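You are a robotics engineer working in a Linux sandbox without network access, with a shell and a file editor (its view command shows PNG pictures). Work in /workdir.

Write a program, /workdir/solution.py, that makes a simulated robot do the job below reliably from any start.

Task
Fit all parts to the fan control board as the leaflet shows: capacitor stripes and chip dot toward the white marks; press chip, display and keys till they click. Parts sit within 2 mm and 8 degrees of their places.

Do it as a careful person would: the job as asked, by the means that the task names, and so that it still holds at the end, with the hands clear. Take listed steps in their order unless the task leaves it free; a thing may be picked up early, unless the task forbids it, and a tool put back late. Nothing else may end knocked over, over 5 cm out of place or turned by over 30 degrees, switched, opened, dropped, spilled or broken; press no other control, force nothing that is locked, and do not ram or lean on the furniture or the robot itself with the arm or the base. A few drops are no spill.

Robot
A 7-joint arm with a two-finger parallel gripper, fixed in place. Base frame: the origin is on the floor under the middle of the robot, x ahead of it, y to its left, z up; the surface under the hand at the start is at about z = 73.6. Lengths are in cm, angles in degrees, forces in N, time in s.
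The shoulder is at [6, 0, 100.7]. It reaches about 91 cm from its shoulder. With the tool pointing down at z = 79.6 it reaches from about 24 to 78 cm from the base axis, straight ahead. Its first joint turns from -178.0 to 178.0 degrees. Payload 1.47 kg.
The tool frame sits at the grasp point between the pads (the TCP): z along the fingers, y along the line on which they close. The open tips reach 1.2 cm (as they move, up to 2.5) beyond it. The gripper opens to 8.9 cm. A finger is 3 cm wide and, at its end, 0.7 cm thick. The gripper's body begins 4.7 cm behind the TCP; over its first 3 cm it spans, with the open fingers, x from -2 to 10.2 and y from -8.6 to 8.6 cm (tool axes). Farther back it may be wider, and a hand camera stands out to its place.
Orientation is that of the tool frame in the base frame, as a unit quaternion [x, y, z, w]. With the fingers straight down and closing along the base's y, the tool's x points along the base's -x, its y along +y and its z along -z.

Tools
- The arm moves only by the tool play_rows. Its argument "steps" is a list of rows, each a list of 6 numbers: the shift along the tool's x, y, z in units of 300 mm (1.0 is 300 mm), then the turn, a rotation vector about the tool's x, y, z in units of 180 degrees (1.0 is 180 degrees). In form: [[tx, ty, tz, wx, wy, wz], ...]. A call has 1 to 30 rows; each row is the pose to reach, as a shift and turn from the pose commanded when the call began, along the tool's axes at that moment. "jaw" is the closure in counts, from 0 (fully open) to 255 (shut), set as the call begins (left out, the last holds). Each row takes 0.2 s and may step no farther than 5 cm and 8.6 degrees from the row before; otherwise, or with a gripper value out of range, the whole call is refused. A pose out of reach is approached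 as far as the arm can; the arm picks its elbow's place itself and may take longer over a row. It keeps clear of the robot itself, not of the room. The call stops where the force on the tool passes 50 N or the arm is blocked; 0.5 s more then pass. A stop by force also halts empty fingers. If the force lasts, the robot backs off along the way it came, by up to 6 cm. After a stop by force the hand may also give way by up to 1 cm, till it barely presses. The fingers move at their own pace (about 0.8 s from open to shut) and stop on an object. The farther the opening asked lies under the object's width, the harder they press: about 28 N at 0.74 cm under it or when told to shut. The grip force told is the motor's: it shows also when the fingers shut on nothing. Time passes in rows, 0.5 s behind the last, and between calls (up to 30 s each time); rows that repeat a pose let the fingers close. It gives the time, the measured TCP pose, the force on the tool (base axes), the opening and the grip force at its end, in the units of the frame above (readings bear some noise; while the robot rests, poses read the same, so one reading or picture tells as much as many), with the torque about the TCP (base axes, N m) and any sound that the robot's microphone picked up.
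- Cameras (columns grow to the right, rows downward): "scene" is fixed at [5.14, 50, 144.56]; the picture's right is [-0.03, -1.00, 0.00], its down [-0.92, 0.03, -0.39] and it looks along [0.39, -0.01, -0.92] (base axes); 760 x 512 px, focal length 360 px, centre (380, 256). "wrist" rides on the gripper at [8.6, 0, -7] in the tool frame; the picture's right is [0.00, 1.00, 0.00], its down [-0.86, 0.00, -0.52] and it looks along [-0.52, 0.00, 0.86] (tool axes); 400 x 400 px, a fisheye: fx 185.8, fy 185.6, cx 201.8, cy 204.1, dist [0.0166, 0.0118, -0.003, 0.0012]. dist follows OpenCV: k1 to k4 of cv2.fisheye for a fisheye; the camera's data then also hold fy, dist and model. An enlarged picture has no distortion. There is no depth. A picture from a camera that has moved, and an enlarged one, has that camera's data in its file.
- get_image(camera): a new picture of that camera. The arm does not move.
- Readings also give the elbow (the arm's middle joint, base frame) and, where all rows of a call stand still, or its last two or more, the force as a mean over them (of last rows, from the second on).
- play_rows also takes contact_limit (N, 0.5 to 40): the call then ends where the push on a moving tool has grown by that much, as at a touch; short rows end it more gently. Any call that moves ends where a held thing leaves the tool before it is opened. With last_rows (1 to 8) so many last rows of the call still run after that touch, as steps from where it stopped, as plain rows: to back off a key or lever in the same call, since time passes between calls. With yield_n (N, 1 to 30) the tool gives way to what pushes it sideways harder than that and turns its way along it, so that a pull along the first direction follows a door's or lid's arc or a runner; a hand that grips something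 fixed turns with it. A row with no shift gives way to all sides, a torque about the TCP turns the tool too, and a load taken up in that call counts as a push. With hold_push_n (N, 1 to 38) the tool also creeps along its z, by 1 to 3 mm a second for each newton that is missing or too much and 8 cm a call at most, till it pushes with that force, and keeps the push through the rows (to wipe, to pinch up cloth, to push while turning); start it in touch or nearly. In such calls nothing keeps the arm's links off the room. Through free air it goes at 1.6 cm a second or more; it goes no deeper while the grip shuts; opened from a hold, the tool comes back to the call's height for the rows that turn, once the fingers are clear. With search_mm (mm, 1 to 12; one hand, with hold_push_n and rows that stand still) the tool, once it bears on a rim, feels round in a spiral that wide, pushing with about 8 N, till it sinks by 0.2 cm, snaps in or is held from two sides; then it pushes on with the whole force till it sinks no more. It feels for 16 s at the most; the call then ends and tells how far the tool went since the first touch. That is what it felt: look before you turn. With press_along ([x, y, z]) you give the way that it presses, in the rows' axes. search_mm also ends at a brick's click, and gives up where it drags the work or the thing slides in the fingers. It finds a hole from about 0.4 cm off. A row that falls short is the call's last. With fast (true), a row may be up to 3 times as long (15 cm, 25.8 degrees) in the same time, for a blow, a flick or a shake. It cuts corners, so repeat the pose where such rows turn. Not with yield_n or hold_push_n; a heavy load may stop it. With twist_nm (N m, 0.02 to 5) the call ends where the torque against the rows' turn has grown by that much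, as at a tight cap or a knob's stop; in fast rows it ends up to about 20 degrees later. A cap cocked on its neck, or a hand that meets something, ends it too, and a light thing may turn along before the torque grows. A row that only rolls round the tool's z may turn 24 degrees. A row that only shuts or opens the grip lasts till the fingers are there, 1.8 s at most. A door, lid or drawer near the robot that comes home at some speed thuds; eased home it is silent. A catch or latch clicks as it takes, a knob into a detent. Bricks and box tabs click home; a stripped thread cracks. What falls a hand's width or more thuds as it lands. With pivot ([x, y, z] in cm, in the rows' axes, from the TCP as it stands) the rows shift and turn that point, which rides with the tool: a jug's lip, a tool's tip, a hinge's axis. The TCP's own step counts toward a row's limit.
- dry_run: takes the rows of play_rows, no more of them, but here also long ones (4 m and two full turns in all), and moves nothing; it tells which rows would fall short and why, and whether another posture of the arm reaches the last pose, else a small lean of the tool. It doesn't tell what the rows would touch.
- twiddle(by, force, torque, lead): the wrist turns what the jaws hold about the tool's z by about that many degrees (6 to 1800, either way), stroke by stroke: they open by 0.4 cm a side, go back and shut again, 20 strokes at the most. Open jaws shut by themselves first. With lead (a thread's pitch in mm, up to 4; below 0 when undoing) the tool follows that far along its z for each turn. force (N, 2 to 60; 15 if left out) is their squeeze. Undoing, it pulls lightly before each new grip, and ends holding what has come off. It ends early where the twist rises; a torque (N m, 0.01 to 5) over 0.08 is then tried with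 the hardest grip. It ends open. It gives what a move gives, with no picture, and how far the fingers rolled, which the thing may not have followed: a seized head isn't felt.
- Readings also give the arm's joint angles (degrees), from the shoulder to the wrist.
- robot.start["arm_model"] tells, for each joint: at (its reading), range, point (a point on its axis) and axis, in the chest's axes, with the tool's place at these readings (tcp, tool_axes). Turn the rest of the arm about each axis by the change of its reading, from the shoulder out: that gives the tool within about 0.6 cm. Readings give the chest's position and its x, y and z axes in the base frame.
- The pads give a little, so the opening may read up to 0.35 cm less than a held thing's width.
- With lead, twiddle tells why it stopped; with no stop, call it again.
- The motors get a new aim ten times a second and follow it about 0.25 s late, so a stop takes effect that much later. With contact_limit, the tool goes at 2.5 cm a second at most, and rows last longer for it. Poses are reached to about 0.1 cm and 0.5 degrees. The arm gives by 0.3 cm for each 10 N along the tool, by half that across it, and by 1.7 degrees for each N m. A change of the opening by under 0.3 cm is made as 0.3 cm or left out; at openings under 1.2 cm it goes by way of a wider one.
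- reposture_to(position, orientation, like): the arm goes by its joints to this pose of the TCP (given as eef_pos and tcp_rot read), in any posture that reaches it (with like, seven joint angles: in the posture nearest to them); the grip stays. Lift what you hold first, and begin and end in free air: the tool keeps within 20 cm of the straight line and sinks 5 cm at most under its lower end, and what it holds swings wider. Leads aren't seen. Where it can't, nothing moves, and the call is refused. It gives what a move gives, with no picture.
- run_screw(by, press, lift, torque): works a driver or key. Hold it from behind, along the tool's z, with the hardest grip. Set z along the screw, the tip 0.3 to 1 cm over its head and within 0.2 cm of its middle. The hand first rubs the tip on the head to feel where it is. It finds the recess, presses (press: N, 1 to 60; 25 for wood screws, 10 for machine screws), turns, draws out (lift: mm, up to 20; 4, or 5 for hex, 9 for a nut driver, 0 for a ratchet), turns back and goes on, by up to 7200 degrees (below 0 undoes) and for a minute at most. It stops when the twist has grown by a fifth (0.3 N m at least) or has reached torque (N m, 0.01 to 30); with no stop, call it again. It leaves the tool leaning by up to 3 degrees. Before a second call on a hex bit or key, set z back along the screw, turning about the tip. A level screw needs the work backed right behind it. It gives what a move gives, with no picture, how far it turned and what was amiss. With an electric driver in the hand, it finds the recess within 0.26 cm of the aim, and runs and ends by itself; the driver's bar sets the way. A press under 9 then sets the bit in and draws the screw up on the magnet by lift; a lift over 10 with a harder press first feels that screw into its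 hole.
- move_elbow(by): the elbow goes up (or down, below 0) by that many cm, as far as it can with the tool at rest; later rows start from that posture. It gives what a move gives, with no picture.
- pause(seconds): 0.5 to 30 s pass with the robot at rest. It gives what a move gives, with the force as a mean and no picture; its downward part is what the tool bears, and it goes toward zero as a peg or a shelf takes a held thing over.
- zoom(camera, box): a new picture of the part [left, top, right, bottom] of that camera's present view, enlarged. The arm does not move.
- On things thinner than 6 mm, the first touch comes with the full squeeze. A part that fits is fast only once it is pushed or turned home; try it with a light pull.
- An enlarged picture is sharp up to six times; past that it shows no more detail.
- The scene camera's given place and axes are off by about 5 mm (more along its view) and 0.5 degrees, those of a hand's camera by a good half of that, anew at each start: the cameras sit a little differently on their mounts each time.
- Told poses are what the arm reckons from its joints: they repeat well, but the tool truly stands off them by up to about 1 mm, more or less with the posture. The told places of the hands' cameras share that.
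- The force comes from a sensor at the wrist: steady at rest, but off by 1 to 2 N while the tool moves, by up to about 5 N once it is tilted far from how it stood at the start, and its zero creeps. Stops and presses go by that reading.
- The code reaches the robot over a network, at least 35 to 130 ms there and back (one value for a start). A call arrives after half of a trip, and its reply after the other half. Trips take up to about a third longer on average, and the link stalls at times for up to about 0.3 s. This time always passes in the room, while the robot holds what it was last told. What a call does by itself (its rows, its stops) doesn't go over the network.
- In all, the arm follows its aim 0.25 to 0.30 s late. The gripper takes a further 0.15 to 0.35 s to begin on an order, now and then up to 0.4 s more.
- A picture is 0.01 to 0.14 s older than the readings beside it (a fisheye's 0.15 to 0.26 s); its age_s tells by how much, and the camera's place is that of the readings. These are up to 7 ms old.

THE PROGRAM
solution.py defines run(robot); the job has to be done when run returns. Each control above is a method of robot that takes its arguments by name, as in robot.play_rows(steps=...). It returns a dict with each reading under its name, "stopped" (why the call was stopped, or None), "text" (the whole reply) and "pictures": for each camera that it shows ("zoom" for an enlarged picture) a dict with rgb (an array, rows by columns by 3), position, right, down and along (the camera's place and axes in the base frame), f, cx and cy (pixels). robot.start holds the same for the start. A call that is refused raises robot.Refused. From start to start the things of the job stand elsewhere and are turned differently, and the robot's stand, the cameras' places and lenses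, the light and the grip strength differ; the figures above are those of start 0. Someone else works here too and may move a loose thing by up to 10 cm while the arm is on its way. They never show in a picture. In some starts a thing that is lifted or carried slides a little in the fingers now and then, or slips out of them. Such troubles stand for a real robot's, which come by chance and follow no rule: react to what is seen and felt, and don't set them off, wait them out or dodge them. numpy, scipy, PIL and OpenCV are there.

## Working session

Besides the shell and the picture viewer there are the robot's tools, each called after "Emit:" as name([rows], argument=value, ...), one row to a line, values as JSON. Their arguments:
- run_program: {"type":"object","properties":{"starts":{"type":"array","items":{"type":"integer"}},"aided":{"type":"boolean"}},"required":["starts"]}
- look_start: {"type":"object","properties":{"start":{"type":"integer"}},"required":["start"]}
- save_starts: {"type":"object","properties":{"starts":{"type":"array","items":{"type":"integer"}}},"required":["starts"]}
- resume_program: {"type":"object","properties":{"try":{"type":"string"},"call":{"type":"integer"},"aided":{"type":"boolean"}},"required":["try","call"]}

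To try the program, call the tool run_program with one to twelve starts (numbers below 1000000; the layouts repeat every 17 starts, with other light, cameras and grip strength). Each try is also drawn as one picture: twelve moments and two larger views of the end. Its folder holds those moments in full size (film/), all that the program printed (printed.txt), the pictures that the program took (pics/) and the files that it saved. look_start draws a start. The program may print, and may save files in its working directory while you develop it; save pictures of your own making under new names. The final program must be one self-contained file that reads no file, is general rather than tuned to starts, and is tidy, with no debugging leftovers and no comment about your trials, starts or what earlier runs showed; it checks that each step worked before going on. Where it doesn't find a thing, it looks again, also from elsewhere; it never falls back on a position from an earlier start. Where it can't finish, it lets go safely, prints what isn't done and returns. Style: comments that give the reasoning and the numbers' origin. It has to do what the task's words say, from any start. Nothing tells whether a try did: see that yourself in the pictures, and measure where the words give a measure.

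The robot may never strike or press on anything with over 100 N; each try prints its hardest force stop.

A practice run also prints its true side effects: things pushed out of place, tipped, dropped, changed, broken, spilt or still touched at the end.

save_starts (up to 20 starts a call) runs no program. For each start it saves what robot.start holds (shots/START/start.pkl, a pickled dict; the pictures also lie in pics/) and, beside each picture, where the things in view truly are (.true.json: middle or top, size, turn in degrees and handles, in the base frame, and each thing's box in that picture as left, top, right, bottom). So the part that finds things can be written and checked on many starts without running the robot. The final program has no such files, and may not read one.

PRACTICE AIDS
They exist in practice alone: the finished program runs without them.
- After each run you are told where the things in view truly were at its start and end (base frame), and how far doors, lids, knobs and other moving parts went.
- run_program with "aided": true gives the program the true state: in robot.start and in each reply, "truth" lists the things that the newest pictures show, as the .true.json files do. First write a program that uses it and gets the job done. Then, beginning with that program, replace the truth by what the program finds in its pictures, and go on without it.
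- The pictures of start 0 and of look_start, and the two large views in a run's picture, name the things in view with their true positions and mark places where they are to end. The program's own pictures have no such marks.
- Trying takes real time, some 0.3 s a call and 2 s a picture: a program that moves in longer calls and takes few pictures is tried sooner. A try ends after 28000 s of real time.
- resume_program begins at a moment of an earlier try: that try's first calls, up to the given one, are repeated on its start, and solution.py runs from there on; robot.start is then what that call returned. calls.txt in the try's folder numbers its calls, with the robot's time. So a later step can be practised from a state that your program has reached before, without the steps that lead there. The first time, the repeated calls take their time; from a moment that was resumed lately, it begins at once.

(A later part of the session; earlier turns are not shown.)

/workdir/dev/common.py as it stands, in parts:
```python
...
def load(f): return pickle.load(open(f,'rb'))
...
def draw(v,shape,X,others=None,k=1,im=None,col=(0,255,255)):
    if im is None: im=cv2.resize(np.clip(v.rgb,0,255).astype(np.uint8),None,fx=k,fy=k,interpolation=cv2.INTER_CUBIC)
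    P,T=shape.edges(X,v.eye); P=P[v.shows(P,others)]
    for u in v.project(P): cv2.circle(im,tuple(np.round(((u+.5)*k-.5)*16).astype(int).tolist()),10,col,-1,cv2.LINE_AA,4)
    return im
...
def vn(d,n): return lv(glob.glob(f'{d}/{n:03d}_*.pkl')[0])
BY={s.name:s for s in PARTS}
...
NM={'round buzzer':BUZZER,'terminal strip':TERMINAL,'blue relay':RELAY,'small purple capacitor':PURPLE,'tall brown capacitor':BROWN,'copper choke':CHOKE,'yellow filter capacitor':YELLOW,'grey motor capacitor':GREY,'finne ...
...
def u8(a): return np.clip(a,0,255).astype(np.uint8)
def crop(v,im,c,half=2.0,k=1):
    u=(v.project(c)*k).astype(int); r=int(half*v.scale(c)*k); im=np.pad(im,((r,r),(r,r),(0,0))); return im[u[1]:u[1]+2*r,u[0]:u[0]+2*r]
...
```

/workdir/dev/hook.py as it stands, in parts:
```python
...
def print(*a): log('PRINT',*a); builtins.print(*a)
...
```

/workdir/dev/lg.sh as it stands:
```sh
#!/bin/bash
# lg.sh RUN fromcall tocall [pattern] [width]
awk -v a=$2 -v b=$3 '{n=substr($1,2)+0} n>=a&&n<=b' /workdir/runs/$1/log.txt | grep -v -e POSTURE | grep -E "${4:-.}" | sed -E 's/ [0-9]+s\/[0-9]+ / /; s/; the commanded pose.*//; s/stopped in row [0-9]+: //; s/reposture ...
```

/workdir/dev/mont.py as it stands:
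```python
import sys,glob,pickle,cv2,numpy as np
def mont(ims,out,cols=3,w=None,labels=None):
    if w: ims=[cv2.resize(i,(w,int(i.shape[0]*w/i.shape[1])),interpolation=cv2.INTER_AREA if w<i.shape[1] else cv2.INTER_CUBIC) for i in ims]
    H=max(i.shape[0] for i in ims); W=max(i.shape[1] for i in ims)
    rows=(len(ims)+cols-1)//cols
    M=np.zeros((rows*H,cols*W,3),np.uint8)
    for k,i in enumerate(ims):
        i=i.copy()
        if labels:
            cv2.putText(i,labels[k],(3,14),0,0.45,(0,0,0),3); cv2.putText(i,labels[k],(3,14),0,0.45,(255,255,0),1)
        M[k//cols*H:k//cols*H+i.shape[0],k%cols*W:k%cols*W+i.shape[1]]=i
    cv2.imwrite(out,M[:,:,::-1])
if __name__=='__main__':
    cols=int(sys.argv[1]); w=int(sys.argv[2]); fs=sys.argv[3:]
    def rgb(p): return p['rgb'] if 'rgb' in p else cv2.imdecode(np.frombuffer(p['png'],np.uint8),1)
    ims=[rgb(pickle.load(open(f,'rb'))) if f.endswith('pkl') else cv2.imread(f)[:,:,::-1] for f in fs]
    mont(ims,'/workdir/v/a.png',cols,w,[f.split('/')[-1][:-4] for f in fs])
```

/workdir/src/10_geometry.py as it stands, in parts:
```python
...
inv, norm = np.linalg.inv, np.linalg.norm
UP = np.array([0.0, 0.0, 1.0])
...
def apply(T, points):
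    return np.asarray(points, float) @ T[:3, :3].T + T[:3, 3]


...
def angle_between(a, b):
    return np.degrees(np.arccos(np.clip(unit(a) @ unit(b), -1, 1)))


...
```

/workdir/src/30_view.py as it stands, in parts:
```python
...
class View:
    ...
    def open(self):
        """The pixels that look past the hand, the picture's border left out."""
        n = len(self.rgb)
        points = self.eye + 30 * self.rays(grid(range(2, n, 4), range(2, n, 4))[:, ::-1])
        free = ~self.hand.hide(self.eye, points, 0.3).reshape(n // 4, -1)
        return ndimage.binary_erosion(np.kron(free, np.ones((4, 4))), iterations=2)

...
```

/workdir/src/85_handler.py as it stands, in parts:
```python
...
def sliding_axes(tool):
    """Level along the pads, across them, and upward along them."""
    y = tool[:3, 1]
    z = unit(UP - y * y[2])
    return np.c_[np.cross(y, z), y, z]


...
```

Emit:
run_program(starts=[12,10,13], aided=true)

```text
start 12: the program ran to its end; ended at 64 s after 48 calls; force stops 0; side effects: cb buzzer is still touched; cb foam a does not stay where it was left; picture: runs/022_start12/film.png
truly, at the start (base frame, cm): fan control board middle [52.6, 8.4, 76.2], turned -96.0 degrees; round buzzer middle [56.6, 43.3, 75.9], turned 112.0 degrees; terminal strip middle [45.9, 39.7, 76.1], turned -87.0 degrees; blue relay middle [51.3, 39.9, 76.1], turned -87.0 degrees; blue relay middle [51.6, 34.7, 76.1], turned -87.0 degrees; blue relay middle [51.9, 29.4, 76.1], turned -87.0 degrees; small purple capacitor middle [54.2, -17.7, 76.3], turned 93.0 degrees; small purple capacitor middle [54.5, -23.0, 76.3], turned -87.0 degrees; tall brown capacitor middle [54.9, -30.6, 75.0], turned -28.0 degrees; tall brown capacitor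 middle [54.0, -12.4, 76.6], turned 93.0 degrees; yellow filter capacitor middle [57.3, 29.0, 76.4], turned 25.0 degrees; copper choke middle [51.6, 48.0, 75.0], turned 86.0 degrees; finned board cooler middle [70.8, -21.1, 75.0], turned -28.0 degrees; grey motor capacitor middle [45.9, -32.1, 74.9], turned 148.0 degrees; small transformer middle [64.0, 39.5, 75.8], turned -152.0 degrees; long chip middle [46.5, 29.1, 75.6], turned -87.0 degrees
truly, at the end (base frame, cm): fan control board middle [52.6, 8.4, 76.2], turned -96.0 degrees; round buzzer middle [56.5, 43.0, 77.7], turned 112.0 degrees; terminal strip middle [45.9, 39.5, 77.2], turned -87.0 degrees; blue relay middle [51.3, 39.8, 77.3], turned -87.0 degrees; blue relay middle [51.6, 34.6, 76.8], turned -87.0 degrees; blue relay middle [51.9, 29.3, 76.4], turned -87.0 degrees; small purple capacitor middle [54.2, -17.7, 76.3], turned 93.0 degrees; tall brown capacitor middle [54.9, -30.6, 75.0], turned -28.0 degrees; tall brown capacitor middle [54.0, -12.4, 76.6], turned 93.0 degrees; yellow filter capacitor middle [57.4, 29.0, 76.6], turned 26.0 degrees; copper choke middle [51.6, 48.0, 75.0], turned 86.0 degrees; finned board cooler middle [70.8, -21.1, 75.0], turned -28.0 degrees; grey motor capacitor middle [45.9, -32.1, 74.9], turned 148.0 degrees; small transformer middle [64.0, 39.5, 75.8], turned -152.0 degrees; long chip middle [46.5, 29.0, 75.9], turned -87.0 degrees; two-digit display middle [46.2, 34.3, 76.6], turned -87.0 degrees
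[('nd buz', [56.6, 43.3, 75.9], 4), ('lue re', [51.3, 39.9, 76.1], 0)]
grip 1.71 [ 0.   -0.01  0.09]
 lift [-0.31 -0.2  -1.22] [-1.  1. -1.]
 lift [ 0.06  0.28 -1.24] [ 2. -2.  0.]
 lift [-0.38 -0.21 -1.26] [-1.  0.  0.]
[('nd buz', [56.6, 43.3, 77.4], 3), ('lue re', [51.4, 39.9, 77.3], 5)]
 lever 4 [0.4 0.8 1.9] 0 0.21 1.71
 lever 8 [-0.2  0.5  3.4] -4 0.1 1.71
 lever 12 [-0.8 -0.2  3.9] -6 -0.0 1.71
 lever 16 [-0.5  0.1  4. ] -9 -0.03 1.71
 lever 20 [-0.8 -0.6  4.1] -6 -0.07 1.71
 lever 24 [0.4 0.4 4.8] -4 -0.08 1.71
 lever 28 [-0.6 -0.9  5.3] -3 -0.07 1.71
[('nd buz', [56.6, 43.0, 76.3], 26), ('lue re', [51.3, 39.9, 76.1], 0)]
 lift [ 0.18  0.04 -1.12] [-5. -1.  5.]
 lift [ 0.31 -0.08 -1.04] [-5.  2.  5.]
 lift [ 0.16 -0.13 -1.15] [-4. -2.  5.]
[('nd buz', [56.5, 43.0, 77.7], 26), ('lue re', [51.3, 39.8, 77.3], 5)]

start 10: the program ran to its end; ended at 65 s after 48 calls; force stops 0; side effects: cb small can is still touched; picture: runs/022_start10/film.png
truly, at the start (base frame, cm): fan control board middle [37.2, 45.8, 75.9], turned -46.0 degrees; round buzzer middle [1.5, 71.4, 74.7], turned -166.0 degrees; terminal strip middle [12.2, 65.9, 75.8], turned -45.0 degrees; blue relay middle [16.0, 69.7, 75.9], turned -45.0 degrees; blue relay middle [19.7, 65.9, 75.9], turned -45.0 degrees; blue relay middle [23.4, 62.1, 75.9], turned -45.0 degrees; small purple capacitor middle [55.2, 30.0, 76.1], turned -79.0 degrees; small purple capacitor middle [60.3, 24.8, 76.1], turned -45.0 degrees; tall brown capacitor middle [38.9, 26.2, 74.7], turned -96.0 degrees; tall brown capacitor middle [52.8, 32.4, 76.4], turned 135.0 degrees; yellow filter capacitor middle [24.4, 81.3, 74.5], turned 50.0 degrees; copper choke middle [14.6, 76.8, 74.7],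 turned -174.0 degrees; finned board cooler middle [63.1, 11.9, 74.7], turned 121.0 degrees; grey motor capacitor middle [44.4, 13.6, 74.6], turned -149.0 degrees; small transformer middle [8.4, 52.5, 75.6], turned -125.0 degrees; long chip middle [19.6, 58.3, 75.4], turned -45.0 degrees
truly, at the end (base frame, cm): fan control board middle [37.2, 45.8, 75.9], turned -46.0 degrees; round buzzer middle [1.5, 71.4, 74.7], turned -166.0 degrees; terminal strip middle [12.2, 65.9, 75.8], turned -45.0 degrees; blue relay middle [16.0, 69.7, 75.9], turned -45.0 degrees; blue relay middle [19.7, 65.9, 75.9], turned -45.0 degrees; blue relay middle [23.4, 62.1, 75.9], turned -45.0 degrees; small purple capacitor middle [55.2, 30.0, 77.8], turned -81.0 degrees; small purple capacitor middle [59.2, 24.6, 76.1], turned -53.0 degrees; tall brown capacitor middle [38.8, 28.7, 74.7], turned 90.0 degrees; tall brown capacitor middle [52.9, 33.0, 76.4], turned 132.0 degrees; yellow filter capacitor middle [24.4, 81.3, 74.5], turned 50.0 degrees; copper choke middle [14.6, 76.8, 74.7], turned -174.0 degrees; finned board cooler middle [63.1, 11.9, 74.7], turned 121.0 degrees; grey motor capacitor middle [44.4, 13.6, 74.6], turned -149.0 degrees; small transformer middle [8.4, 52.5, 75.6], turned -125.0 degrees; long chip middle [19.6, 58.3, 75.4], turned -45.0 degrees
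[('capaci', [55.2, 30.0, 76.1], 0), ('capaci', [52.8, 32.4, 76.4], 0)]
grip 1.23 [-0.12 -0.04  0.16]
 lift [0.   0.26 0.2 ] [-12.   4.   2.]
 lift [ 0.14  0.39 -0.74] [ 2. -2. -1.]
 lift [ 0.    0.26 -2.38] [ 0. -3.  0.]
[('capaci', [55.2, 30.0, 76.1], 0), ('capaci', [52.9, 32.4, 76.4], 0)]
 lever 4 [-0.3 -0.1  7. ] -2 0.86 1.23
 lever 8 [-0.2 -0.3  5.5] -1 0.83 1.23
 lever 12 [-0.8  0.1  5.4] -1 0.79 1.23
 lever 16 [-0.5  0.5  4.2] 4 0.73 1.23
 lever 20 [-0.2  0.4  2.8] 8 0.65 1.23
 lever 24 [0.6 0.7 2.8] 14 0.6 1.23
 lever 28 [0.2 0.3 2.6] 11 0.41 1.23
[('capaci', [55.2, 30.0, 76.3], 29), ('capaci', [52.5, 32.7, 76.4], 0)]
 lift [ 1.03  0.46 -2.12] [-7. 11.  5.]
 lift [ 0.7   0.33 -0.04] [-7.  8.  4.]
 lift [ 0.72  0.41 -0.29] [-6. 13.  5.]
[('capaci', [55.2, 30.0, 77.8], 29), ('capaci', [52.9, 33.0, 76.4], 0)]

start 13: the program ran to its end; ended at 64 s after 48 calls; force stops 0; side effects: cb foam b is still touched; cb small can is still touched; cb key does not stay where it was left; cb big can does not stay where it was left; cb foam b does not stay where it was left; picture: runs/022_start13/film.png
truly, at the start (base frame, cm): fan control board middle [47.1, 2.3, 76.9], turned -104.0 degrees; round buzzer middle [38.4, 42.8, 75.6], turned -99.0 degrees; terminal strip middle [42.5, 34.5, 76.8], turned -92.0 degrees; blue relay middle [47.9, 34.3, 76.8], turned -92.0 degrees; blue relay middle [47.8, 29.0, 76.8], turned -92.0 degrees; blue relay middle [47.6, 23.7, 76.8], turned -92.0 degrees; small purple capacitor middle [46.1, -21.5, 77.0], turned -58.0 degrees; small purple capacitor middle [45.9, -28.7, 77.0], turned -92.0 degrees; tall brown capacitor middle [39.0, -33.4, 75.7], turned -3.0 degrees; tall brown capacitor middle [46.2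, -18.1, 77.3], turned 88.0 degrees; yellow filter capacitor middle [60.3, 34.5, 75.4], turned -74.0 degrees; copper choke middle [43.0, 42.4, 75.6], turned 86.0 degrees; finned board cooler middle [51.2, -35.8, 75.7], turned -30.0 degrees; grey motor capacitor middle [31.6, -2.9, 75.6], turned -19.0 degrees; small transformer middle [55.3, 43.1, 76.5], turned -16.0 degrees; long chip middle [42.2, 23.9, 76.3], turned -92.0 degrees
truly, at the end (base frame, cm): fan control board middle [47.1, 2.3, 76.9], turned -104.0 degrees; round buzzer middle [38.4, 42.8, 75.6], turned -99.0 degrees; terminal strip middle [42.5, 34.5, 76.8], turned -92.0 degrees; blue relay middle [47.9, 34.3, 76.8], turned -92.0 degrees; blue relay middle [47.8, 29.0, 76.8], turned -92.0 degrees; blue relay middle [47.6, 23.7, 76.8], turned -92.0 degrees; small purple capacitor middle [45.6, -21.9, 78.2], turned -56.0 degrees; small purple capacitor middle [45.8, -28.6, 77.8], turned -88.0 degrees; tall brown capacitor middle [38.9, -33.6, 75.6], turned 1.0 degrees; tall brown capacitor middle [42.0, -20.7, 77.8], turned 105.0 degrees; yellow filter capacitor middle [60.3, 34.5, 75.4], turned -74.0 degrees; copper choke middle [43.0, 42.4, 75.6], turned 86.0 degrees; finned board cooler middle [51.2, -35.8, 75.7], turned -30.0 degrees; grey motor capacitor middle [31.6, -2.9, 75.6], turned -19.0 degrees; small transformer middle [55.3, 43.1, 76.5], turned -16.0 degrees; long chip middle [42.2, 23.9, 76.3], turned -92.0 degrees
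[('capaci', [46.1, -21.5, 77.0], 0), ('capaci', [46.2, -18.1, 77.3], 0)]
grip 1.24 [ 0.17 -0.29  0.36]
 lift [ 0.53 -0.53 -3.09] [ 3. -4. -1.]
 lift [ 0.89 -0.68 -9.44] [7. 4. 0.]
 lift [  0.93  -0.38 -10.37] [-2.  2.  0.]
[('capaci', [45.6, -21.3, 77.1], 0), ('capaci', [42.4, -19.7, 77.0], 90)]
 lever 4 [ 0.  -0.1 -1. ] -7 0.1 1.24
 lever 8 [-0.8  1.2  4.8] -15 0.03 1.24
 lever 12 [ 0.6 -0.   4.2] -16 -0.01 1.24
 lever 16 [ 0.4 -0.1  4.3] -14 -0.05 1.24
 lever 20 [0.9 0.1 4.3] -20 -0.02 1.24
 lever 24 [ 0.4 -0.6  4.9] 23 -0.05 1.24
 lever 28 [ 0.5 -1.3  3.8] 4 -0.08 1.24
[('capaci', [45.8, -22.0, 77.2], 29), ('capaci', [42.3, -20.4, 77.0], 90)]
 lift [ 2.2  -2.12 -4.45] [-5. -3. -2.]
 lift [  0.67  -0.63 -11.  ] [-3.  3.  1.]
 lift [  0.73  -0.92 -11.19] [-4. -3.  3.]
[('capaci', [45.6, -21.9, 78.2], 28), ('capaci', [42.0, -20.7, 77.8], 87)]
```

```bash
cd /workdir/dev && grep -v PRINT ../runs/022_start10/log.txt ../runs/022_start13/log.txt | cut -c1-250; python3 - <<'E'
from common import *
ims=[]
for s in (10,13):
    d=f'../runs/022_start{s}'
    for n in range(4):
        v=vn(d,n); ims.append(cv2.resize(u8(v.rgb),(300,300),interpolation=cv2.INTER_AREA)); print(s,n,v.tool[:3,3],v.lens['q'])
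cv2.imwrite('../v/a.png',np.vstack([np.hstack(ims[:4]),np.hstack(ims[4:])])[...,::-1])
E
```

```text
10 0 [55.19 30.03 83.02] [ 30.8  28.9   0.6 101.1  -0.4  49.8 -13.4]
10 1 [55.17 29.97 79.4 ] [ 30.7  32.4   0.8 102.1  -0.8  45.5 -13.1]
10 2 [56.13 29.11 78.52] [ 11.4  43.1  12.6  88.3  19.4  62.3 -34.5]
10 3 [56.07 29.13 80.04] [ 11.3  41.4  12.7  88.5  19.4  63.5 -33.8]
13 0 [ 46.1  -21.51  83.94] [-27.6   8.1  -0.5 130.1  -0.1  42.  -25.9]
13 1 [ 45.93 -21.31  79.79] [-27.2  13.1  -0.8 131.8  -0.2  35.5 -26. ]
13 2 [ 46.23 -23.    79.  ] [-43.8  26.2   4.9 113.5  23.1  59.9 -52.3]
13 3 [ 46.   -22.86  79.98] [-43.7  24.8   4.8 113.9  22.9  61.  -51.8]
```

View /workdir/v/a.png

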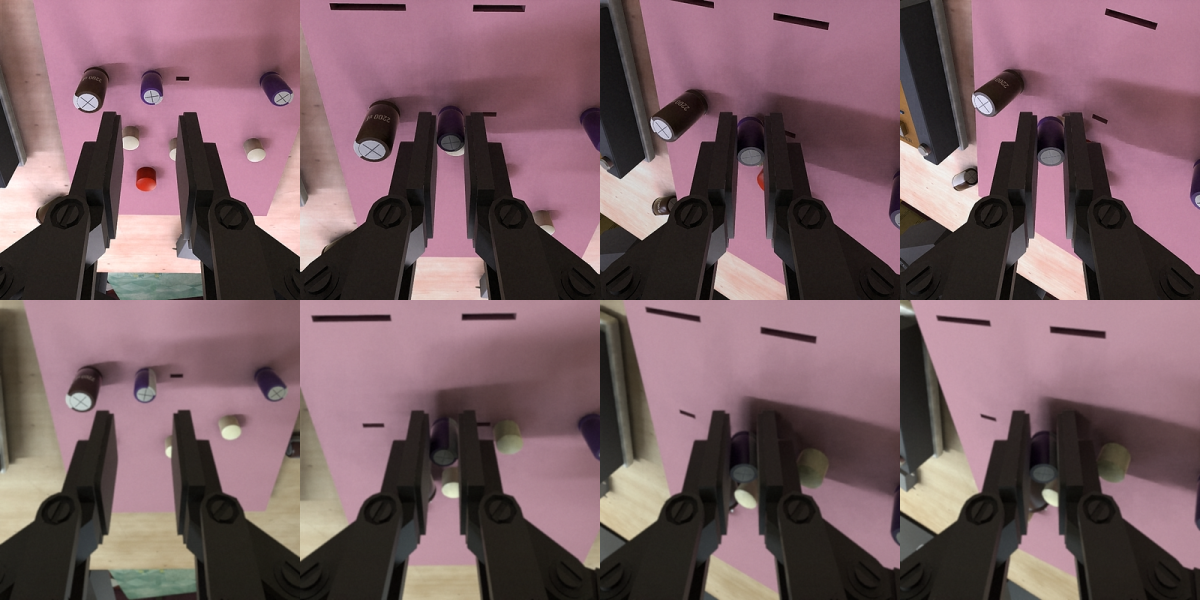

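```bash
cd /workdir && n=$(grep -a -n "===== grey" runs/021_start14/log.txt | head -1 | sed -E 's/.*\[([0-9]+) .*/\1/'); dev/lg.sh 021_start14 $n 9999 . 150 | uniq -f3 | head -50
```

```text
1152 v275] ===== grey (10.2, 3.6, 0)
1152 v275] plan r40 t90 -> seat c2.8 w3.2 lean60/30 tip[. .7 1.3] y[1. -. .]
1157 v276] confirm [-.04 .03 -.] rate .62 T[-. -.04 -.06] tilt 90/90 yaw 0
1165 v277] load [-.02 .03 .01] [. . 1.] w 3.19 18.6 sup .77 T[-.03 -.02 -.06] tilt 90/90 yaw 1
1166 v277] REFUSED [36.8 17.1 .01 114.1 -26.6 68.8 -41.0] [47.1 19.5 86.2]
1167 v277] reposture_to heard None stopped the held thing left the tool
1167 v277] PRINT grey: stopped on the way (the held thing left the tool
1177 v280] id [277, 278, 279] [45.6 -7.56 74.5] .11 cooler False T[-13.3 -13.9 .05] tilt 90/78 yaw 83
1195 v286] REFUSED [-25.8 -46.4 -15.4 148.6 -19.8 44.8 15.2] [32.8 -26.8 107.6]
1209 v286] PRINT grey: the robot finds no way there
1228 v292] REFUSED [-25.8 -46.4 -15.4 148.6 -19.8 44.8 15.2] [32.8 -26.8 107.6]
1242 v292] PRINT grey: the robot finds no way there
1261 v298] REFUSED [-25.8 -46.4 -15.4 148.6 -19.8 44.8 15.2] [32.8 -26.8 107.6]
1275 v298] PRINT grey: the robot finds no way there
1294 v304] REFUSED [-25.8 -46.4 -15.4 148.6 -19.8 44.8 15.2] [32.8 -26.8 107.6]
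1308 v304] PRINT grey: the robot finds no way there
1327 v310] REFUSED [-25.8 -46.4 -15.4 148.6 -19.8 44.8 15.2] [32.8 -26.8 107.6]
1341 v310] PRINT grey: the robot finds no way there
1342 v310] ===== cooler (5.8, 3.6, 0)
1342 v310] plan r34 t90 -> seat c2.8 w2.3 lean55/35 tip[. .6 1.5] y[1. -. .]
1346 v311] confirm [.01 . -.] rate .78 T[-.04 -.02 -.09] tilt 90/90 yaw 179
1354 v312] load [-.01 . .] [. -. 1.] w 2.29 19.0 sup .81 T[-.09 .03 -.02] tilt 90/90 yaw 180
1358 v313] load [.09 .02 .09] [. 8. -.] w 2.29 18.5 sup .68 T[-.04 .03 -.31] tilt 4/9 yaw 180
1359 v314] board True [.06 -.01 .] .06
1362 v315] load [-.03 -. -.29] [-. -. .] w 2.29 18.9 sup .6 T[-.06 -.05 .] tilt 4/0 yaw 180
1365 v315] tap [.02 .03 .49] [-2.07 -.93 9.5]
1368 v315] tap [.02 .05 .05] [-.69 .43 .73]
1369 v315] eased [.02 .06 .05] [-.32 .03 1.06]
1374 v316] board True [-.02 -.02 .] -.03
1375 v317] seat [.27 -.04 .3] 2.06 .69 T[-.01 -.02 -.07] tilt 0/0 yaw 180
1379 v317] top [.06 .03 -.02]
1382 v317] pressed [.07 .07 -.03] [-6.47 -3.55 22.1] False
1384 v317] ===== transformer (1.3, 3.6, 0)
1384 v317] plan r55 t0 -> seat c.9 w2.6 lean0/0 tip[-. . 1.3] y[. -1. -.]
1388 v318] confirm [-.02 -. .01] rate .64 T[.05 -.09 -.02] tilt 0/0 yaw 0
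1396 v319] load [-.01 .01 -.01] [-. . .] w 2.6 16.4 sup .7 T[.04 .01 -.01] tilt 0/0 yaw 0
1399 v320] load [.01 -.01 .01] [-. -. .] w 2.6 16.6 sup .71 T[.01 .04 -.02] tilt 0/0 yaw -0
1400 v321] board True [-.02 .01 -.] -.0
1403 v322] load [.01 .01 .01] [. -. -.] w 2.6 16.7 sup .67 T[-.04 -.01 -.03] tilt 0/0 yaw -0
1406 v322] tap [.15 .1 .51] [-2.12 -.6 8.78]
1409 v322] tap [-. .01 .11] [.05 .15 .04]
1410 v322] eased [-. .01 .12] [.03 .13 .]
1415 v323] board True [-.01 .01 .] -.01
1416 v324] seat [.02 .03 -.01] .51 .42 T[.01 -.05 -.02] tilt 0/0 yaw -0
1420 v324] top [.01 .04 -.]
1423 v324] pressed [.03 .05 -.01] [-6.61 -4.15 23.6] False
1433 v328] final display .61 .0
1433 v328] final chip .35 4.14
1433 v328] final white key .68 .0
1433 v328] final white key .71 .0
```

```bash
cd /workdir && n=$(grep -a -n "===== choke" runs/021_start4/log.txt | head -1 | sed -E 's/.*\[([0-9]+) .*/\1/'); dev/lg.sh 021_start4 $n 9999 'plan|load|PRINT|===|seat|heard| id|False' 150 | uniq -f3 | head -64
```

```text
1112 v265] ===== choke (-2.7, 3.6, 0)
1112 v265] plan r83 t90 -> t90 [29.8 42.0 74.8] c2.5 w2.4 lean50/50 tip[-.6 -.9 1.7] y[.59 .25 .77]
1124 v267] load [.06 .1 -.] [-. -. -.] w 2.4 16.0 sup .66 T[.15 -. .07] tilt 90/90 yaw -1
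1129 v268] load [.02 -.03 -.] [-. -. -.] w 2.4 16.5 sup .66 T[.05 -.01 -.01] tilt 90/90 yaw -1
1142 v271] id [268, 269, 270] [30.7 41.7 74.1] .57 choke True T[.04 -.02 .05] tilt 90/90 yaw 0
1142 v271] plan r48 t90 -> t90 [31.5 41.2 74.8] c1.1 w1.5 lean0/0 tip[. .5 1.] y[1. -.03 .]
1154 v273] load [.04 .09 .03] [. . -.] w 1.48 22.5 sup .59 T[.1 .01 .03] tilt 90/90 yaw -0
1157 v274] load [.01 -.05 .01] [-. -. .] w 1.48 21.8 sup .63 T[.06 -.07 -.03] tilt 90/90 yaw 0
1170 v277] id [274, 275, 276] [30.7 41.7 74.1] .57 choke True T[.11 .01 .03] tilt 90/90 yaw 1
1170 v277] plan r49 t90 -> seat c4.2 w1.5 lean60/30 tip[. -.7 1.] y[1. .05 .]
1182 v279] load [-.55 .01 .21] [. -14. -.] w 1.52 21.5 sup .85 T[.3 -.21 -.26] tilt 90/104 yaw 1
1182 v279] PRINT choke: held like this, it cannot reach its seat
1198 v282] id [279, 280, 281] [30.5 41.9 74.1] .58 choke True T[.07 .08 .03] tilt 90/90 yaw 0
1198 v282] plan r48 t90 -> seat c4.9 w1.5 lean65/25 tip[.5 -.6 1.1] y[.73 .68 .]
1211 v284] load [-. .08 .01] [. -. .] w 1.48 22.2 sup .69 T[.08 -.05 -.05] tilt 90/90 yaw 1
1215 v285] load [.02 -.02 .] [. . -.] w 1.48 22.2 sup .73 T[.05 . -.] tilt 2/0 yaw 0
1219 v287] load [.06 -.01 .16] [. -11. .] w 1.48 21.7 sup .85 T[.22 .01 -.18] tilt 1/11 yaw -1
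1219 v287] PRINT choke: held like this, it cannot reach its seat
1235 v290] id [287, 288, 289] [30.3 41.4 74.1] .61 choke True T[.03 -.02 .02] tilt 90/90 yaw 0
1235 v290] plan r48 t90 -> seat c4.3 w1.5 lean60/30 tip[.2 -.6 1.] y[.93 .36 .]
1247 v292] load [-.56 .04 .19] [. -14. -.] w 1.48 21.9 sup .86 T[.29 -.28 -.27] tilt 90/104 yaw -6
1253 v293] load [-.04 .01 .] [. . .] w 1.48 22.0 sup .83 T[.36 -.01 -.32] tilt 14/0 yaw 0
1257 v295] load [.01 .01 -.] [-. . -.] w 1.48 22.1 sup .84 T[.37 -.1 -.32] tilt 14/0 yaw 1
1268 v297] seat [.17 .07 -.13] 5.14 .14 T[-.94 -.18 .08] tilt 91/0 yaw 2
1268 v297] PRINT choke: it does not stand in its seat
1278 v300] id [297, 298, 299] [39.1 28.5 77.0] .31 choke False T[.06 .24 .32] tilt 91/95 yaw 169
1287 v303] id [297, 298, 299, 300, 301, 302] [39.1 28.5 77.0] .48 choke True T[.04 -.01 .09] tilt 91/90 yaw -179
1287 v303] plan r43 t90 -> seat c5.8 w1.5 lean60/30 tip[.4 -.7 1.1] y[-.85 -.53 -.]
1300 v305] load [.03 .1 -.01] [. . .] w 1.48 21.8 sup .72 T[.08 -.06 -.01] tilt 90/90 yaw 179
1304 v306] load [.01 -.05 .03] [-. . .] w 1.48 21.4 sup .73 T[.07 -.13 -.01] tilt 1/0 yaw 177
1308 v308] load [-.01 .02 -.03] [-. . .] w 1.48 21.5 sup .71 T[.05 -.12 -.04] tilt 1/0 yaw 177
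1308 v308] PRINT choke: held like this, it cannot reach its seat
1325 v311] id [308, 309, 310] [37.9 29.3 76.2] .47 choke False T[.12 .09 -.01] tilt 90/90 yaw -179
1334 v314] id [308, 309, 310, 311, 312, 313] [37.9 29.3 76.2] .5 choke True T[.1 .05 -.04] tilt 90/90 yaw -180
1334 v314] plan r43 t90 -> seat c4.4 w1.5 lean60/30 tip[.4 -.6 1.] y[-.87 -.5 -.]
1347 v316] load [-.01 .04 .] [. . .] w 1.48 21.1 sup .65 T[.11 .04 -.01] tilt 90/90 yaw -179
1351 v317] load [.02 -.02 .06] [-. . .] w 1.48 22.0 sup .64 T[.08 -.09 -.06] tilt 1/0 yaw 176
1355 v319] load [-. -. -.] [-. . .] w 1.48 21.4 sup .63 T[.09 -.09 -.03] tilt 1/1 yaw 176
1355 v319] PRINT choke: held like this, it cannot reach its seat
1372 v322] id [319, 320, 321] [37.9 29.3 76.2] .47 choke False T[.01 .04 -.04] tilt 90/90 yaw -179
1381 v325] id [319, 320, 321, 322, 323, 324] [37.9 29.3 76.2] .48 choke False T[.01 .04 -.08] tilt 90/90 yaw -179
1381 v325] plan r43 t90 -> seat c4.4 w1.5 lean65/25 tip[.6 -.4 1.1] y[-.59 -.81 -.]
1394 v327] load [-.01 .03 .] [. . .] w 1.48 21.6 sup .63 T[.09 -.01 .01] tilt 90/90 yaw -179
1399 v328] load [.02 -.02 .04] [-. . .] w 1.48 21.4 sup .62 T[.13 -.1 -.07] tilt 1/1 yaw -160
1403 v330] load [-.01 .01 -.02] [-. . .] w 1.48 21.7 sup .68 T[.2 -.08 -.08] tilt 1/0 yaw -160
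1428 v332] seat [-.02 -.04 .08] .1 .56 T[-.02 -.04 -.02] tilt 0/0 yaw 179
1436 v332] pressed [.07 .05 -.02] [-6.24 -6.22 27.0] False
1438 v332] ===== yellow (-6.3, 3.6, 0)
1438 v332] plan r82 t180 -> t180 [30.7 41.7 76.0] c5.5 w1.1 lean40/40 tip[.3 . -.5] y[. 1. .]
1450 v334] load [-.09 .05 -.01] [-. -. 1.] w 1.12 21.2 sup .69 T[.07 .02 .03] tilt 180/180 yaw -179
1454 v335] load [.03 -.02 .] [-. -. 1.] w 1.12 20.8 sup .74 T[.05 -.02 .08] tilt 179/180 yaw 179
1467 v338] id [335, 336, 337] [30.7 41.7 74.1] .49 yellow True T[.02 .02 .08] tilt 180/180 yaw 179
1467 v338] plan r48 t180 -> t90 [31.6 42.0 75.4] c1.7 w1.1 lean40/50 tip[.2 . .7] y[. 1. .]
1479 v340] load [-.01 .03 -.22] [-. 14. -.] w 1.08 21.6 sup .77 T[-.09 .03 .34] tilt 180/166 yaw 180
1482 v341] load [.04 -. .] [-. -. .] w 1.08 21.1 sup .84 T[.32 .07 .26] tilt 104/90 yaw -18
1495 v344] id [341, 342, 343] [30.8 41.7 74.1] .48 yellow True T[. -.04 -.04] tilt 90/90 yaw 67
1495 v344] plan r49 t90 -> seat c2.4 w1.1 lean65/25 tip[.3 -. 1.] y[-. -1. -.]
1507 v346] load [-.03 .1 .01] [. . 1.] w 1.12 21.0 sup .72 T[.11 .05 .02] tilt 90/90 yaw 101
1512 v347] load [-.07 -.04 -.16] [-. . .] w 1.08 20.5 sup .6 T[-.04 -.02 -.09] tilt 2/0 yaw 180
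1513 v348] board False [. . .] -.0
1520 v351] load [.01 -.02 .01] [-. -. .] w 1.08 20.7 sup .59 T[-.01 -.02 -.15] tilt 2/0 yaw 180
1521 v352] board False [. . .] -.0
1524 v353] load [. -.01 .01] [-. . .] w 1.08 21.0 sup .57 T[-.04 -.01 -.13] tilt 3/0 yaw 179
1537 v355] seat [-.02 -.09 .03] 3.25 .57 T[.04 -.01 -.02] tilt 0/0 yaw 180
```

```bash
cd /workdir && cat src/40_fit.py && sed -n 1,200p src/30_view.py | sed -n '/^class View/,$p'; cat > dev/q4.py <<'E'
from common import *
ims=[]
for a in sys.argv[1:]:
    r,n=a.split(':'); d=glob.glob(f'../runs/{r}')[0]; h=load(f'{d}/h{int(n):03d}.pk'); v=vn(d,h['view']); sh=BY[h['shape']]
    k=900/len(v.rgb); col=[]
    for X,c in((h['X0'],(0,255,0)),(h['X'],(255,255,0))):
        col.append(cv2.resize(crop(v,draw(v,sh,X,k=k,col=c),apply(h['X0'],sh.middle),sh.radius+.3,k),(300,300),interpolation=cv2.INTER_AREA))
    ims.append(np.vstack(col))
cv2.imwrite('../v/a.png',np.hstack(ims)[...,::-1])
E
cd dev; python3 q4.py 021_start4:278 021_start4:286 021_start4:291 021_start4:339 021_start14:312
```

```text
# ---------------------------------------------------------------------------
# Fitting shapes to pictures
# ---------------------------------------------------------------------------

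def trace_edges(view, points, tangents, reach):
    """Look across each expected edge for a real one, mostly within reach (cm).

    Gives the normals in the picture, the offsets along them in pixels, and how
    clear each edge is (0 to 1).
    """
    pixels = view.project(points)
    normals = unit(view.project(points + 0.01 * tangents) - pixels) @ [[0, 1], [-1, 0]]
    sigma = max(reach * view.scale(points[0]), 1.0)
    steps = np.arange(-np.ceil(2.5 * sigma), np.ceil(2.5 * sigma) + 1)
    slope = view.slope_across(pixels[:, None] + steps[:, None] * normals[:, None], normals)
    clear = slope ** 2 / (slope ** 2 + (2.5 * view.grain) ** 2)
    peak = (slope[:, 1:-1] >= slope[:, :-2]) & (slope[:, 1:-1] > slope[:, 2:])
    best = (peak * (clear * np.exp(-0.5 * (steps / sigma) ** 2))[:, 1:-1]).argmax(1)
    rows = np.arange(len(points))
    a, b, c = (slope[rows, best + k] for k in range(3))
    offsets = steps[best + 1] + np.clip((c - a) / (2 * (2 * b - a - c) + 1e-6), -0.5, 0.5)
    return normals, offsets, clear[rows, best + 1] * peak[rows, best], sigma


def seen_edges(shape, X, views, others):
    for view in views:
        points, tangents = shape.edges(X, view.eye)
        seen = view.shows(points, others)
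        if seen.sum() > 2:
            yield view, points[seen], tangents[seen]


def edge_support(shape, X, views, others=None):
    """How well the pictures bear out the edges that should be visible (0 to 1)."""
    found = [np.zeros(5)]  # so that a few points prove little
    for view, points, tangents in seen_edges(shape, X, views, others):
        _, offsets, clear, sigma = trace_edges(view, points, tangents, 0.27 * shape.pitch)
        found.append(clear * np.exp(-0.5 * (offsets / sigma) ** 2))
    return np.concatenate(found).mean()


def refine(shape, X, views, slack, axes=np.eye(3), others=None, reach=0.1):
    """Pull a pose onto the edges in the pictures.

    slack: how far the pose may plausibly be off, as three shifts and three turns
    about the given axes.
    """
    slack, total = np.r_[slack[:3], np.radians(slack[3:])], np.zeros(6)
    for reach in np.geomspace(reach, 0.2 * shape.pitch, 7):
        middle = apply(X, shape.middle)
        rows = []
        for view, points, tangents in seen_edges(shape, X, views, others):
            normals, offsets, clear, sigma = trace_edges(view, points, tangents, reach)
            moved = view.project(points + 0.01 * np.eye(3)[:, None]) - view.project(points)
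            push = (moved * normals).sum(2).T / 0.01
            lever = np.cross(points - middle, push)
            if shape.round:
                lever -= np.outer(lever @ X[:3, 2], X[:3, 2])  # edges tell little of its roll
            rows.append(np.c_[np.c_[push @ axes, lever @ axes, offsets] / sigma, clear])
        if not rows:
            break
        rows = np.vstack(rows)
        slopes, offsets, clear = rows[:, :6], rows[:, 6], rows[:, 7]
        step = np.zeros(6)
        for _ in range(4):
            weighted = slopes.T * clear / (1 + 2 * (offsets - slopes @ step) ** 2)
            step = np.linalg.solve(weighted @ slopes + np.diag(slack ** -2.0),
                                   weighted @ offsets - total / slack ** 2)
        total += step
        X = pose(middle + axes @ step[:3], rot(np.degrees(axes @ step[3:]))) @ pose(-middle) @ X
    return X
class View:
    """A white-balanced picture, its camera, and the hand that blocks part of it."""

    # Brightness and two colour differences; the latter weigh more, as shadows lack them.
    OPPONENT = np.array([[0.33, 0.34, 0.33], [1.0, -1.0, 0.0], [-0.4, -0.4, 0.8]], np.float32)

    def __init__(self, rgb, lens, camera, hand, valid=None):
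        self.rgb, self.lens, self.hand = rgb, lens, hand
        self.valid = np.ones(rgb.shape[:2], bool) if valid is None else valid
        self.set_camera(camera)

    def set_camera(self, camera):
        self.camera, self.eye, self.inverse = camera, camera[:3, 3], inv(camera)

    def project(self, points):
        return to_pixels(self.lens, apply(self.inverse, points))

    def rays(self, pixels):
        flat = (np.asarray(pixels) + 0.5 - [self.lens["cx"], self.lens["cy"]]) / self.lens["f"]
        return flat @ self.camera[:3, :2].T + self.camera[:3, 2]

    def on_plane(self, pixels, height):
        rays = self.rays(pixels)
        return self.eye + rays * (height - self.eye[2]) / rays[..., 2:]

    def scale(self, point):
        """Pixels per cm at a point."""
        return self.lens["f"] / max(apply(self.inverse, point)[2], 1.0)

    def shows(self, points, others=None):
        """Which points lie in the picture, clear of the hand and of other bodies."""
        rows, columns = self.valid.shape
        u, v = np.round(np.clip(self.project(points), -1, 9999)).astype(int).T
        seen = (u > 1) & (v > 1) & (u < columns - 2) & (v < rows - 2)
        seen[seen] = self.valid[v[seen], u[seen]]
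        for bodies, grow in ((self.hand, 0.0), (others, -0.04)):
            if bodies is not None and bodies.count and seen.any():
                seen[seen] = ~bodies.hide(self.eye, points[seen], grow)
        return seen

    @cached_property
    def open(self):
        """The pixels that look past the hand, the picture's border left out."""
        n = len(self.rgb)
        points = self.eye + 30 * self.rays(grid(range(2, n, 4), range(2, n, 4))[:, ::-1])
        free = ~self.hand.hide(self.eye, points, 0.3).reshape(n // 4, -1)
        return ndimage.binary_erosion(np.kron(free, np.ones((4, 4))), iterations=2)

    def from_above(self, centre, half, scale):
        """The same picture as if the camera had looked straight down.

        A square of the level plane through the centre fills it at the given pixels
        per cm, so a thing that slides on that plane only shifts in the picture.
        """
        n = 2 * round(half * scale) + 1
        offset = (self.eye - centre) * scale
        lens = {"f": offset[2], "cx": n / 2 + offset[0], "cy": n / 2 - offset[1]}
        flat = View(np.zeros((n, n, 3)), lens, pose(self.eye, rot([180, 0, 0])), None)
        points = flat.on_plane(grid(range(n), range(n))[:, ::-1], centre[2])
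        shrink = self.lens["f"] / norm(self.eye - centre) / scale
        source = blur(self.rgb, 0.4 * shrink) if shrink > 1.3 else self.rgb
        flat.rgb = sample(source, self.project(points).reshape(n, n, 2))
        coarse = points.reshape(n, n, 3)[1::3, 1::3]
        seen = self.shows(coarse.reshape(-1, 3)).reshape(coarse.shape[:2]).astype(np.uint8)
        flat.valid = cv2.erode(cv2.resize(seen, (n, n)), np.ones((5, 5))) > 0
        return flat

    @cached_property
    def brightness(self):
        return np.median(tones(self.rgb[self.open][::7])[:, 0]) if self.open.any() else 5.0

    def tones_at(self, points):
        return tones(sample(self.rgb, self.project(points)[None])[0]) - [self.brightness, 0, 0]

    @cached_property
    def slopes(self):
        """Entries xx, xy and yy of the colour gradient's outer product."""
        image = blur(self.rgb @ self.OPPONENT.T, 0.8)
        dx, dy = (cv2.Scharr(image, cv2.CV_32F, *way, scale=1 / 32) for way in ((1, 0), (0, 1)))
        return np.stack([(dx * dx).sum(2), (dx * dy).sum(2), (dy * dy).sum(2)], -1)

    @cached_property
    def grain(self):
        """The gradient that noise and plain texture give."""
        strength = np.sqrt(self.slopes[..., 0] + self.slopes[..., 2])[self.valid]
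        return max(np.percentile(strength, 40), 0.4) if strength.size else 1.0

    @cached_property
    def streaks(self):
        """How much each pixel stands out from the 0.6 cm around it, as a pin does (0 to 1)."""
        image = np.clip(self.rgb, 0, 255).astype(np.uint8)
        scale = self.lens["f"] / 21  # pixels per cm in a close view
        detail = blur(np.float32(image) - cv2.medianBlur(image, int(0.6 * scale) | 1), 0.8)
        strength = ((detail @ self.OPPONENT.T) ** 2).sum(2)
        return blur(strength / (strength + 30 * np.median(strength) + 30), 0.035 * scale)

    def slope_across(self, pixels, normals):
        """Gradient along each row's normal, less what belongs to edges that run otherwise."""
        xx, xy, yy = np.moveaxis(sample(self.slopes, pixels), -1, 0)
        nx, ny = normals.T[:, :, None]
        across = np.maximum(xx * nx * nx + 2 * xy * nx * ny + yy * ny * ny, 0)
        return np.sqrt(across) * (across / (xx + yy + 1e-6)) ** 2
```

View /workdir/v/a.png

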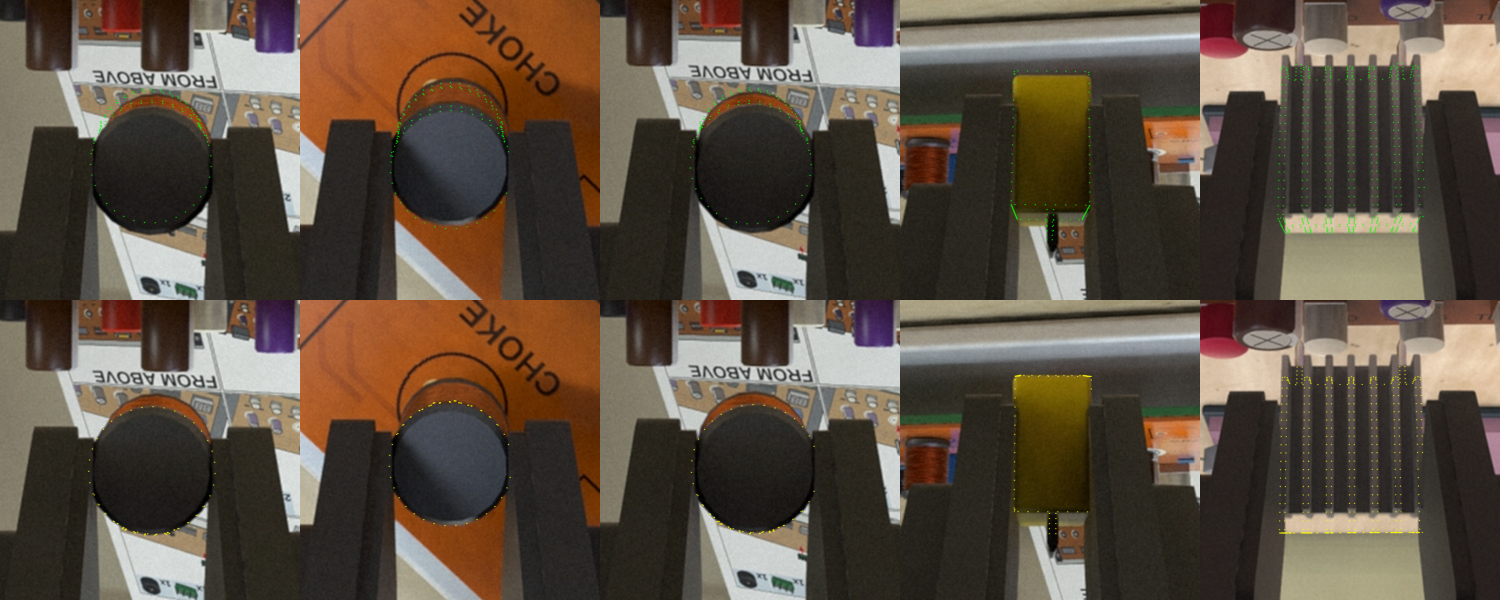

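```bash
cd /workdir/dev && cat > h1.py <<'E'
from common import *
C=[]
for f in sorted(glob.glob('../runs/0*/h[0-9]*.pk')):
    d=os.path.dirname(f); h=load(f); sh=BY[h['shape']]; p=load(glob.glob(f"{d}/{h['view']:03d}_*.pkl")[0])
    m=UP*(sh.height+sh.foot)/2; T=[t for t in p['truth'] if NM.get(t['name']) is sh]
    if not T: continue
    t=min(T,key=lambda t:norm(apply(h['X0'],m)-t['centre'])); A=sliding_axes(p['T'])
    e=lambda X:np.r_[(t['centre']-apply(X,m))@A,t['tilt']-angle_between(X[:3,2],UP)]
    C.append((d,h['view'],sh.name,h['X0'],t,e(h['X0']),e(h['X'])))
    a,b=C[-1][-2:]
    if norm(a[[0,2]])>.25 or abs(a[3])>4.5 or norm(b[[0,2]])>.25 or abs(b[3])>4.5: print(d[8:11]+d[17:],h['view'],sh.name[:6],a[[0,2]].round(2),round(a[3]),'->',b[[0,2]].round(2),round(b[3]))
pickle.dump(C,open('h1.pk','wb')); print(len(C))
E
python3 h1.py | sed 's/  */ /g' | paste - - | cut -c1-150
```

```text
0199 319 buzzer [0.04 0.5 ] 177 -> [-0.03 0.51] 177	0199 411 buzzer [-0.03 0.03] 4 -> [-0.04 0.04] 5
0199 417 buzzer [-0.04 0.01] 4 -> [-0.02 0.03] 5	0199 482 relay [ 0.03 -0.17] 1 -> [ 0.24 -0.13] 0
0199 550 brown [-0.19 0.2 ] 8 -> [-0.42 0.16] 7	0199 562 choke [ 0.07 -0.04] 0 -> [ 0.01 -0.06] -5
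0199 563 choke [-0.02 0.05] -5 -> [0. 0.05] -5	0199 572 choke [-0.25 0.01] 3 -> [-0.22 0. ] 0
0199 578 yellow [0.08 0.07] 1 -> [-0.01 0.09] -6	0199 579 yellow [0.03 0.05] 8 -> [0. 0.05] 8
0199 580 yellow [-0.64 0.08] 22 -> [-0.46 0.08] 20	0199 626 cooler [ 0.05 -0.21] -4 -> [-0. -0.18] -6
0199 658 transf [-0.05 0.1 ] 0 -> [-0.24 0.1 ] 0	0201 240 buzzer [-0.02 0.04] 0 -> [-0.25 0.09] 4
0201 242 buzzer [-0.17 0.2 ] 4 -> [-0.17 0.2 ] 4	0201 244 buzzer [-0.13 0.2 ] 5 -> [-0.12 0.21] 5
0201 300 brown [-0.03 0.01] 0 -> [-0.21 0.25] -2	0201 302 brown [-0.14 0.24] 2 -> [-0.15 0.23] 2
0201 303 brown [-0.18 0.2 ] 2 -> [-0.15 0.23] 2	0201 304 brown [-0.14 0.26] 2 -> [-0.14 0.25] 2
0202 260 brown [-0.02 0. ] 3 -> [-0.43 0.08] 2	0202 283 choke [0.24 0.05] 11 -> [ 0.39 -0.23] -3
0202 285 choke [ 0.32 -0.2 ] 1 -> [-0.17 0.03] 0	0202 287 choke [0.2 0.2] 19 -> [-0.15 0.05] 1
0202 288 choke [-0.09 0.64] 0 -> [-0.23 0.29] 0	02112 155 chip [0.1 0.13] 5 -> [0.04 0.08] 5
02112 156 chip [0.01 0.03] 5 -> [0. 0.02] 5	02112 215 chip [ 0.05 -0.01] 0 -> [-0.01 0.32] 38
02112 216 chip [0.16 0.27] -38 -> [0.14 0.27] -38	02112 224 chip [-0.07 0.04] 0 -> [-0.28 0.51] 41
02112 225 chip [0.14 0.52] -41 -> [0.12 0.52] -41	02112 233 chip [0.02 0.02] 0 -> [-0.09 0.33] 38
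02112 234 chip [0.12 0.34] -38 -> [0.17 0.34] -38	02112 242 chip [0.03 0.12] 0 -> [-0.19 0.53] 40
02112 243 chip [0.09 0.47] -39 -> [0.08 0.47] -39	02112 275 chip [0.09 0.05] 0 -> [-0.22 0.58] 41
02112 276 chip [0.13 0.63] -40 -> [0.17 0.64] -40	02112 284 chip [0.12 0.1 ] 0 -> [-0.08 0.5 ] 40
02112 285 chip [0.23 0.48] -39 -> [0.24 0.48] -39	02112 293 chip [-0.06 0.06] 0 -> [-0.28 0.45] 40
02112 294 chip [0.07 0.52] -40 -> [0.09 0.52] -40	02112 302 chip [0.03 0.07] 1 -> [-0.19 0.54] 40
02112 303 chip [0.23 0.44] -40 -> [0.22 0.44] -40	02112 311 chip [-0.02 0.1 ] 0 -> [-0.19 0.51] 39
02112 312 chip [0.11 0.51] -39 -> [0.1 0.51] -39	02112 320 chip [-0.07 0.09] 0 -> [-0.32 0.57] 41
02112 321 chip [0.15 0.62] -41 -> [0.18 0.62] -41	02112 329 chip [-0.03 0.06] 0 -> [-0.13 0.41] 38
02112 330 chip [0.11 0.42] -38 -> [0.14 0.42] -38	02112 373 buzzer [-0.03 0.11] -5 -> [-0.01 0.13] -3
02112 374 buzzer [-0.11 0.06] -13 -> [-0.18 0.14] 2	02112 444 buzzer [ 0.09 -0.63] 2 -> [-0.01 0.09] -2
02112 445 buzzer [-0.01 0. ] -6 -> [-0.01 0.04] -2	02114 228 brown [-0.02 0.09] -1 -> [ 0.25 -0.02] 11
02114 236 brown [ 0.01 -4.99] 0 -> [-0.02 -5.02] 0	02114 237 brown [23.62 -6.83] 0 -> [23.64 -6.81] 0
02114 239 brown [23.64 -3.45] 0 -> [23.65 -3.44] 0	02114 312 cooler [ 0.02 -0.22] 4 -> [-0.03 -0.31] -5
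02114 314 cooler [ 0.02 -0.29] 4 -> [0.04 0. ] 4	02118 341 yellow [ 0.07 -0.01] 0 -> [-0.23 0.39] -15
02118 342 yellow [-0.43 0.31] 15 -> [-0.43 0.33] 15	02118 343 yellow [-0.37 0.35] 15 -> [-0.37 0.37] 15
02118 360 cooler [0.05 0.01] 0 -> [0.54 0.1 ] 1	02118 361 cooler [-0.08 0.41] 179 -> [-0.08 0.41] 178
02118 363 cooler [-0.12 0.47] 179 -> [-0.11 0.51] 179	02118 370 cooler [-0.04 0.55] 180 -> [-0.1 0.49] 180
02118 371 cooler [-0.11 0.51] 180 -> [-0.11 0.51] 180	02118 373 cooler [-0.12 0.48] 180 -> [-0.1 0.5] 180
0214 191 buzzer [-0.03 0.03] 1 -> [-0.21 0.04] -11	0214 193 buzzer [-0.17 0.07] 12 -> [-0.2 0.07] 12
0214 194 buzzer [-0.08 0.11] 10 -> [-0.09 0.11] 10	0214 196 buzzer [-0.09 0.05] 10 -> [-0.1 0.05] 10
0214 278 choke [-0.19 0.01] 0 -> [ 0.37 -0.26] -14	0214 286 choke [-0.1 -0.02] 1 -> [-0.22 -0.18] -10
0214 291 choke [-0.17 -0.02] 0 -> [ 0.39 -0.27] -14	0214 292 choke [-0.4 -0.31] 14 -> [-0.36 -0.32] 14
0214 294 choke [-0.38 -0.32] 14 -> [-0.38 -0.32] 14	0214 339 yellow [-0.03 0.11] 0 -> [-0.09 0.34] 14
0214 340 yellow [0.37 0.26] 14 -> [0.33 0.26] 14	0214 346 yellow [-0.04 -0.26] 2 -> [ 0.03 -0.09] 2
0214 400 transf [-0. -0.28] 0 -> [ 0.04 -0.26] 0	558
```

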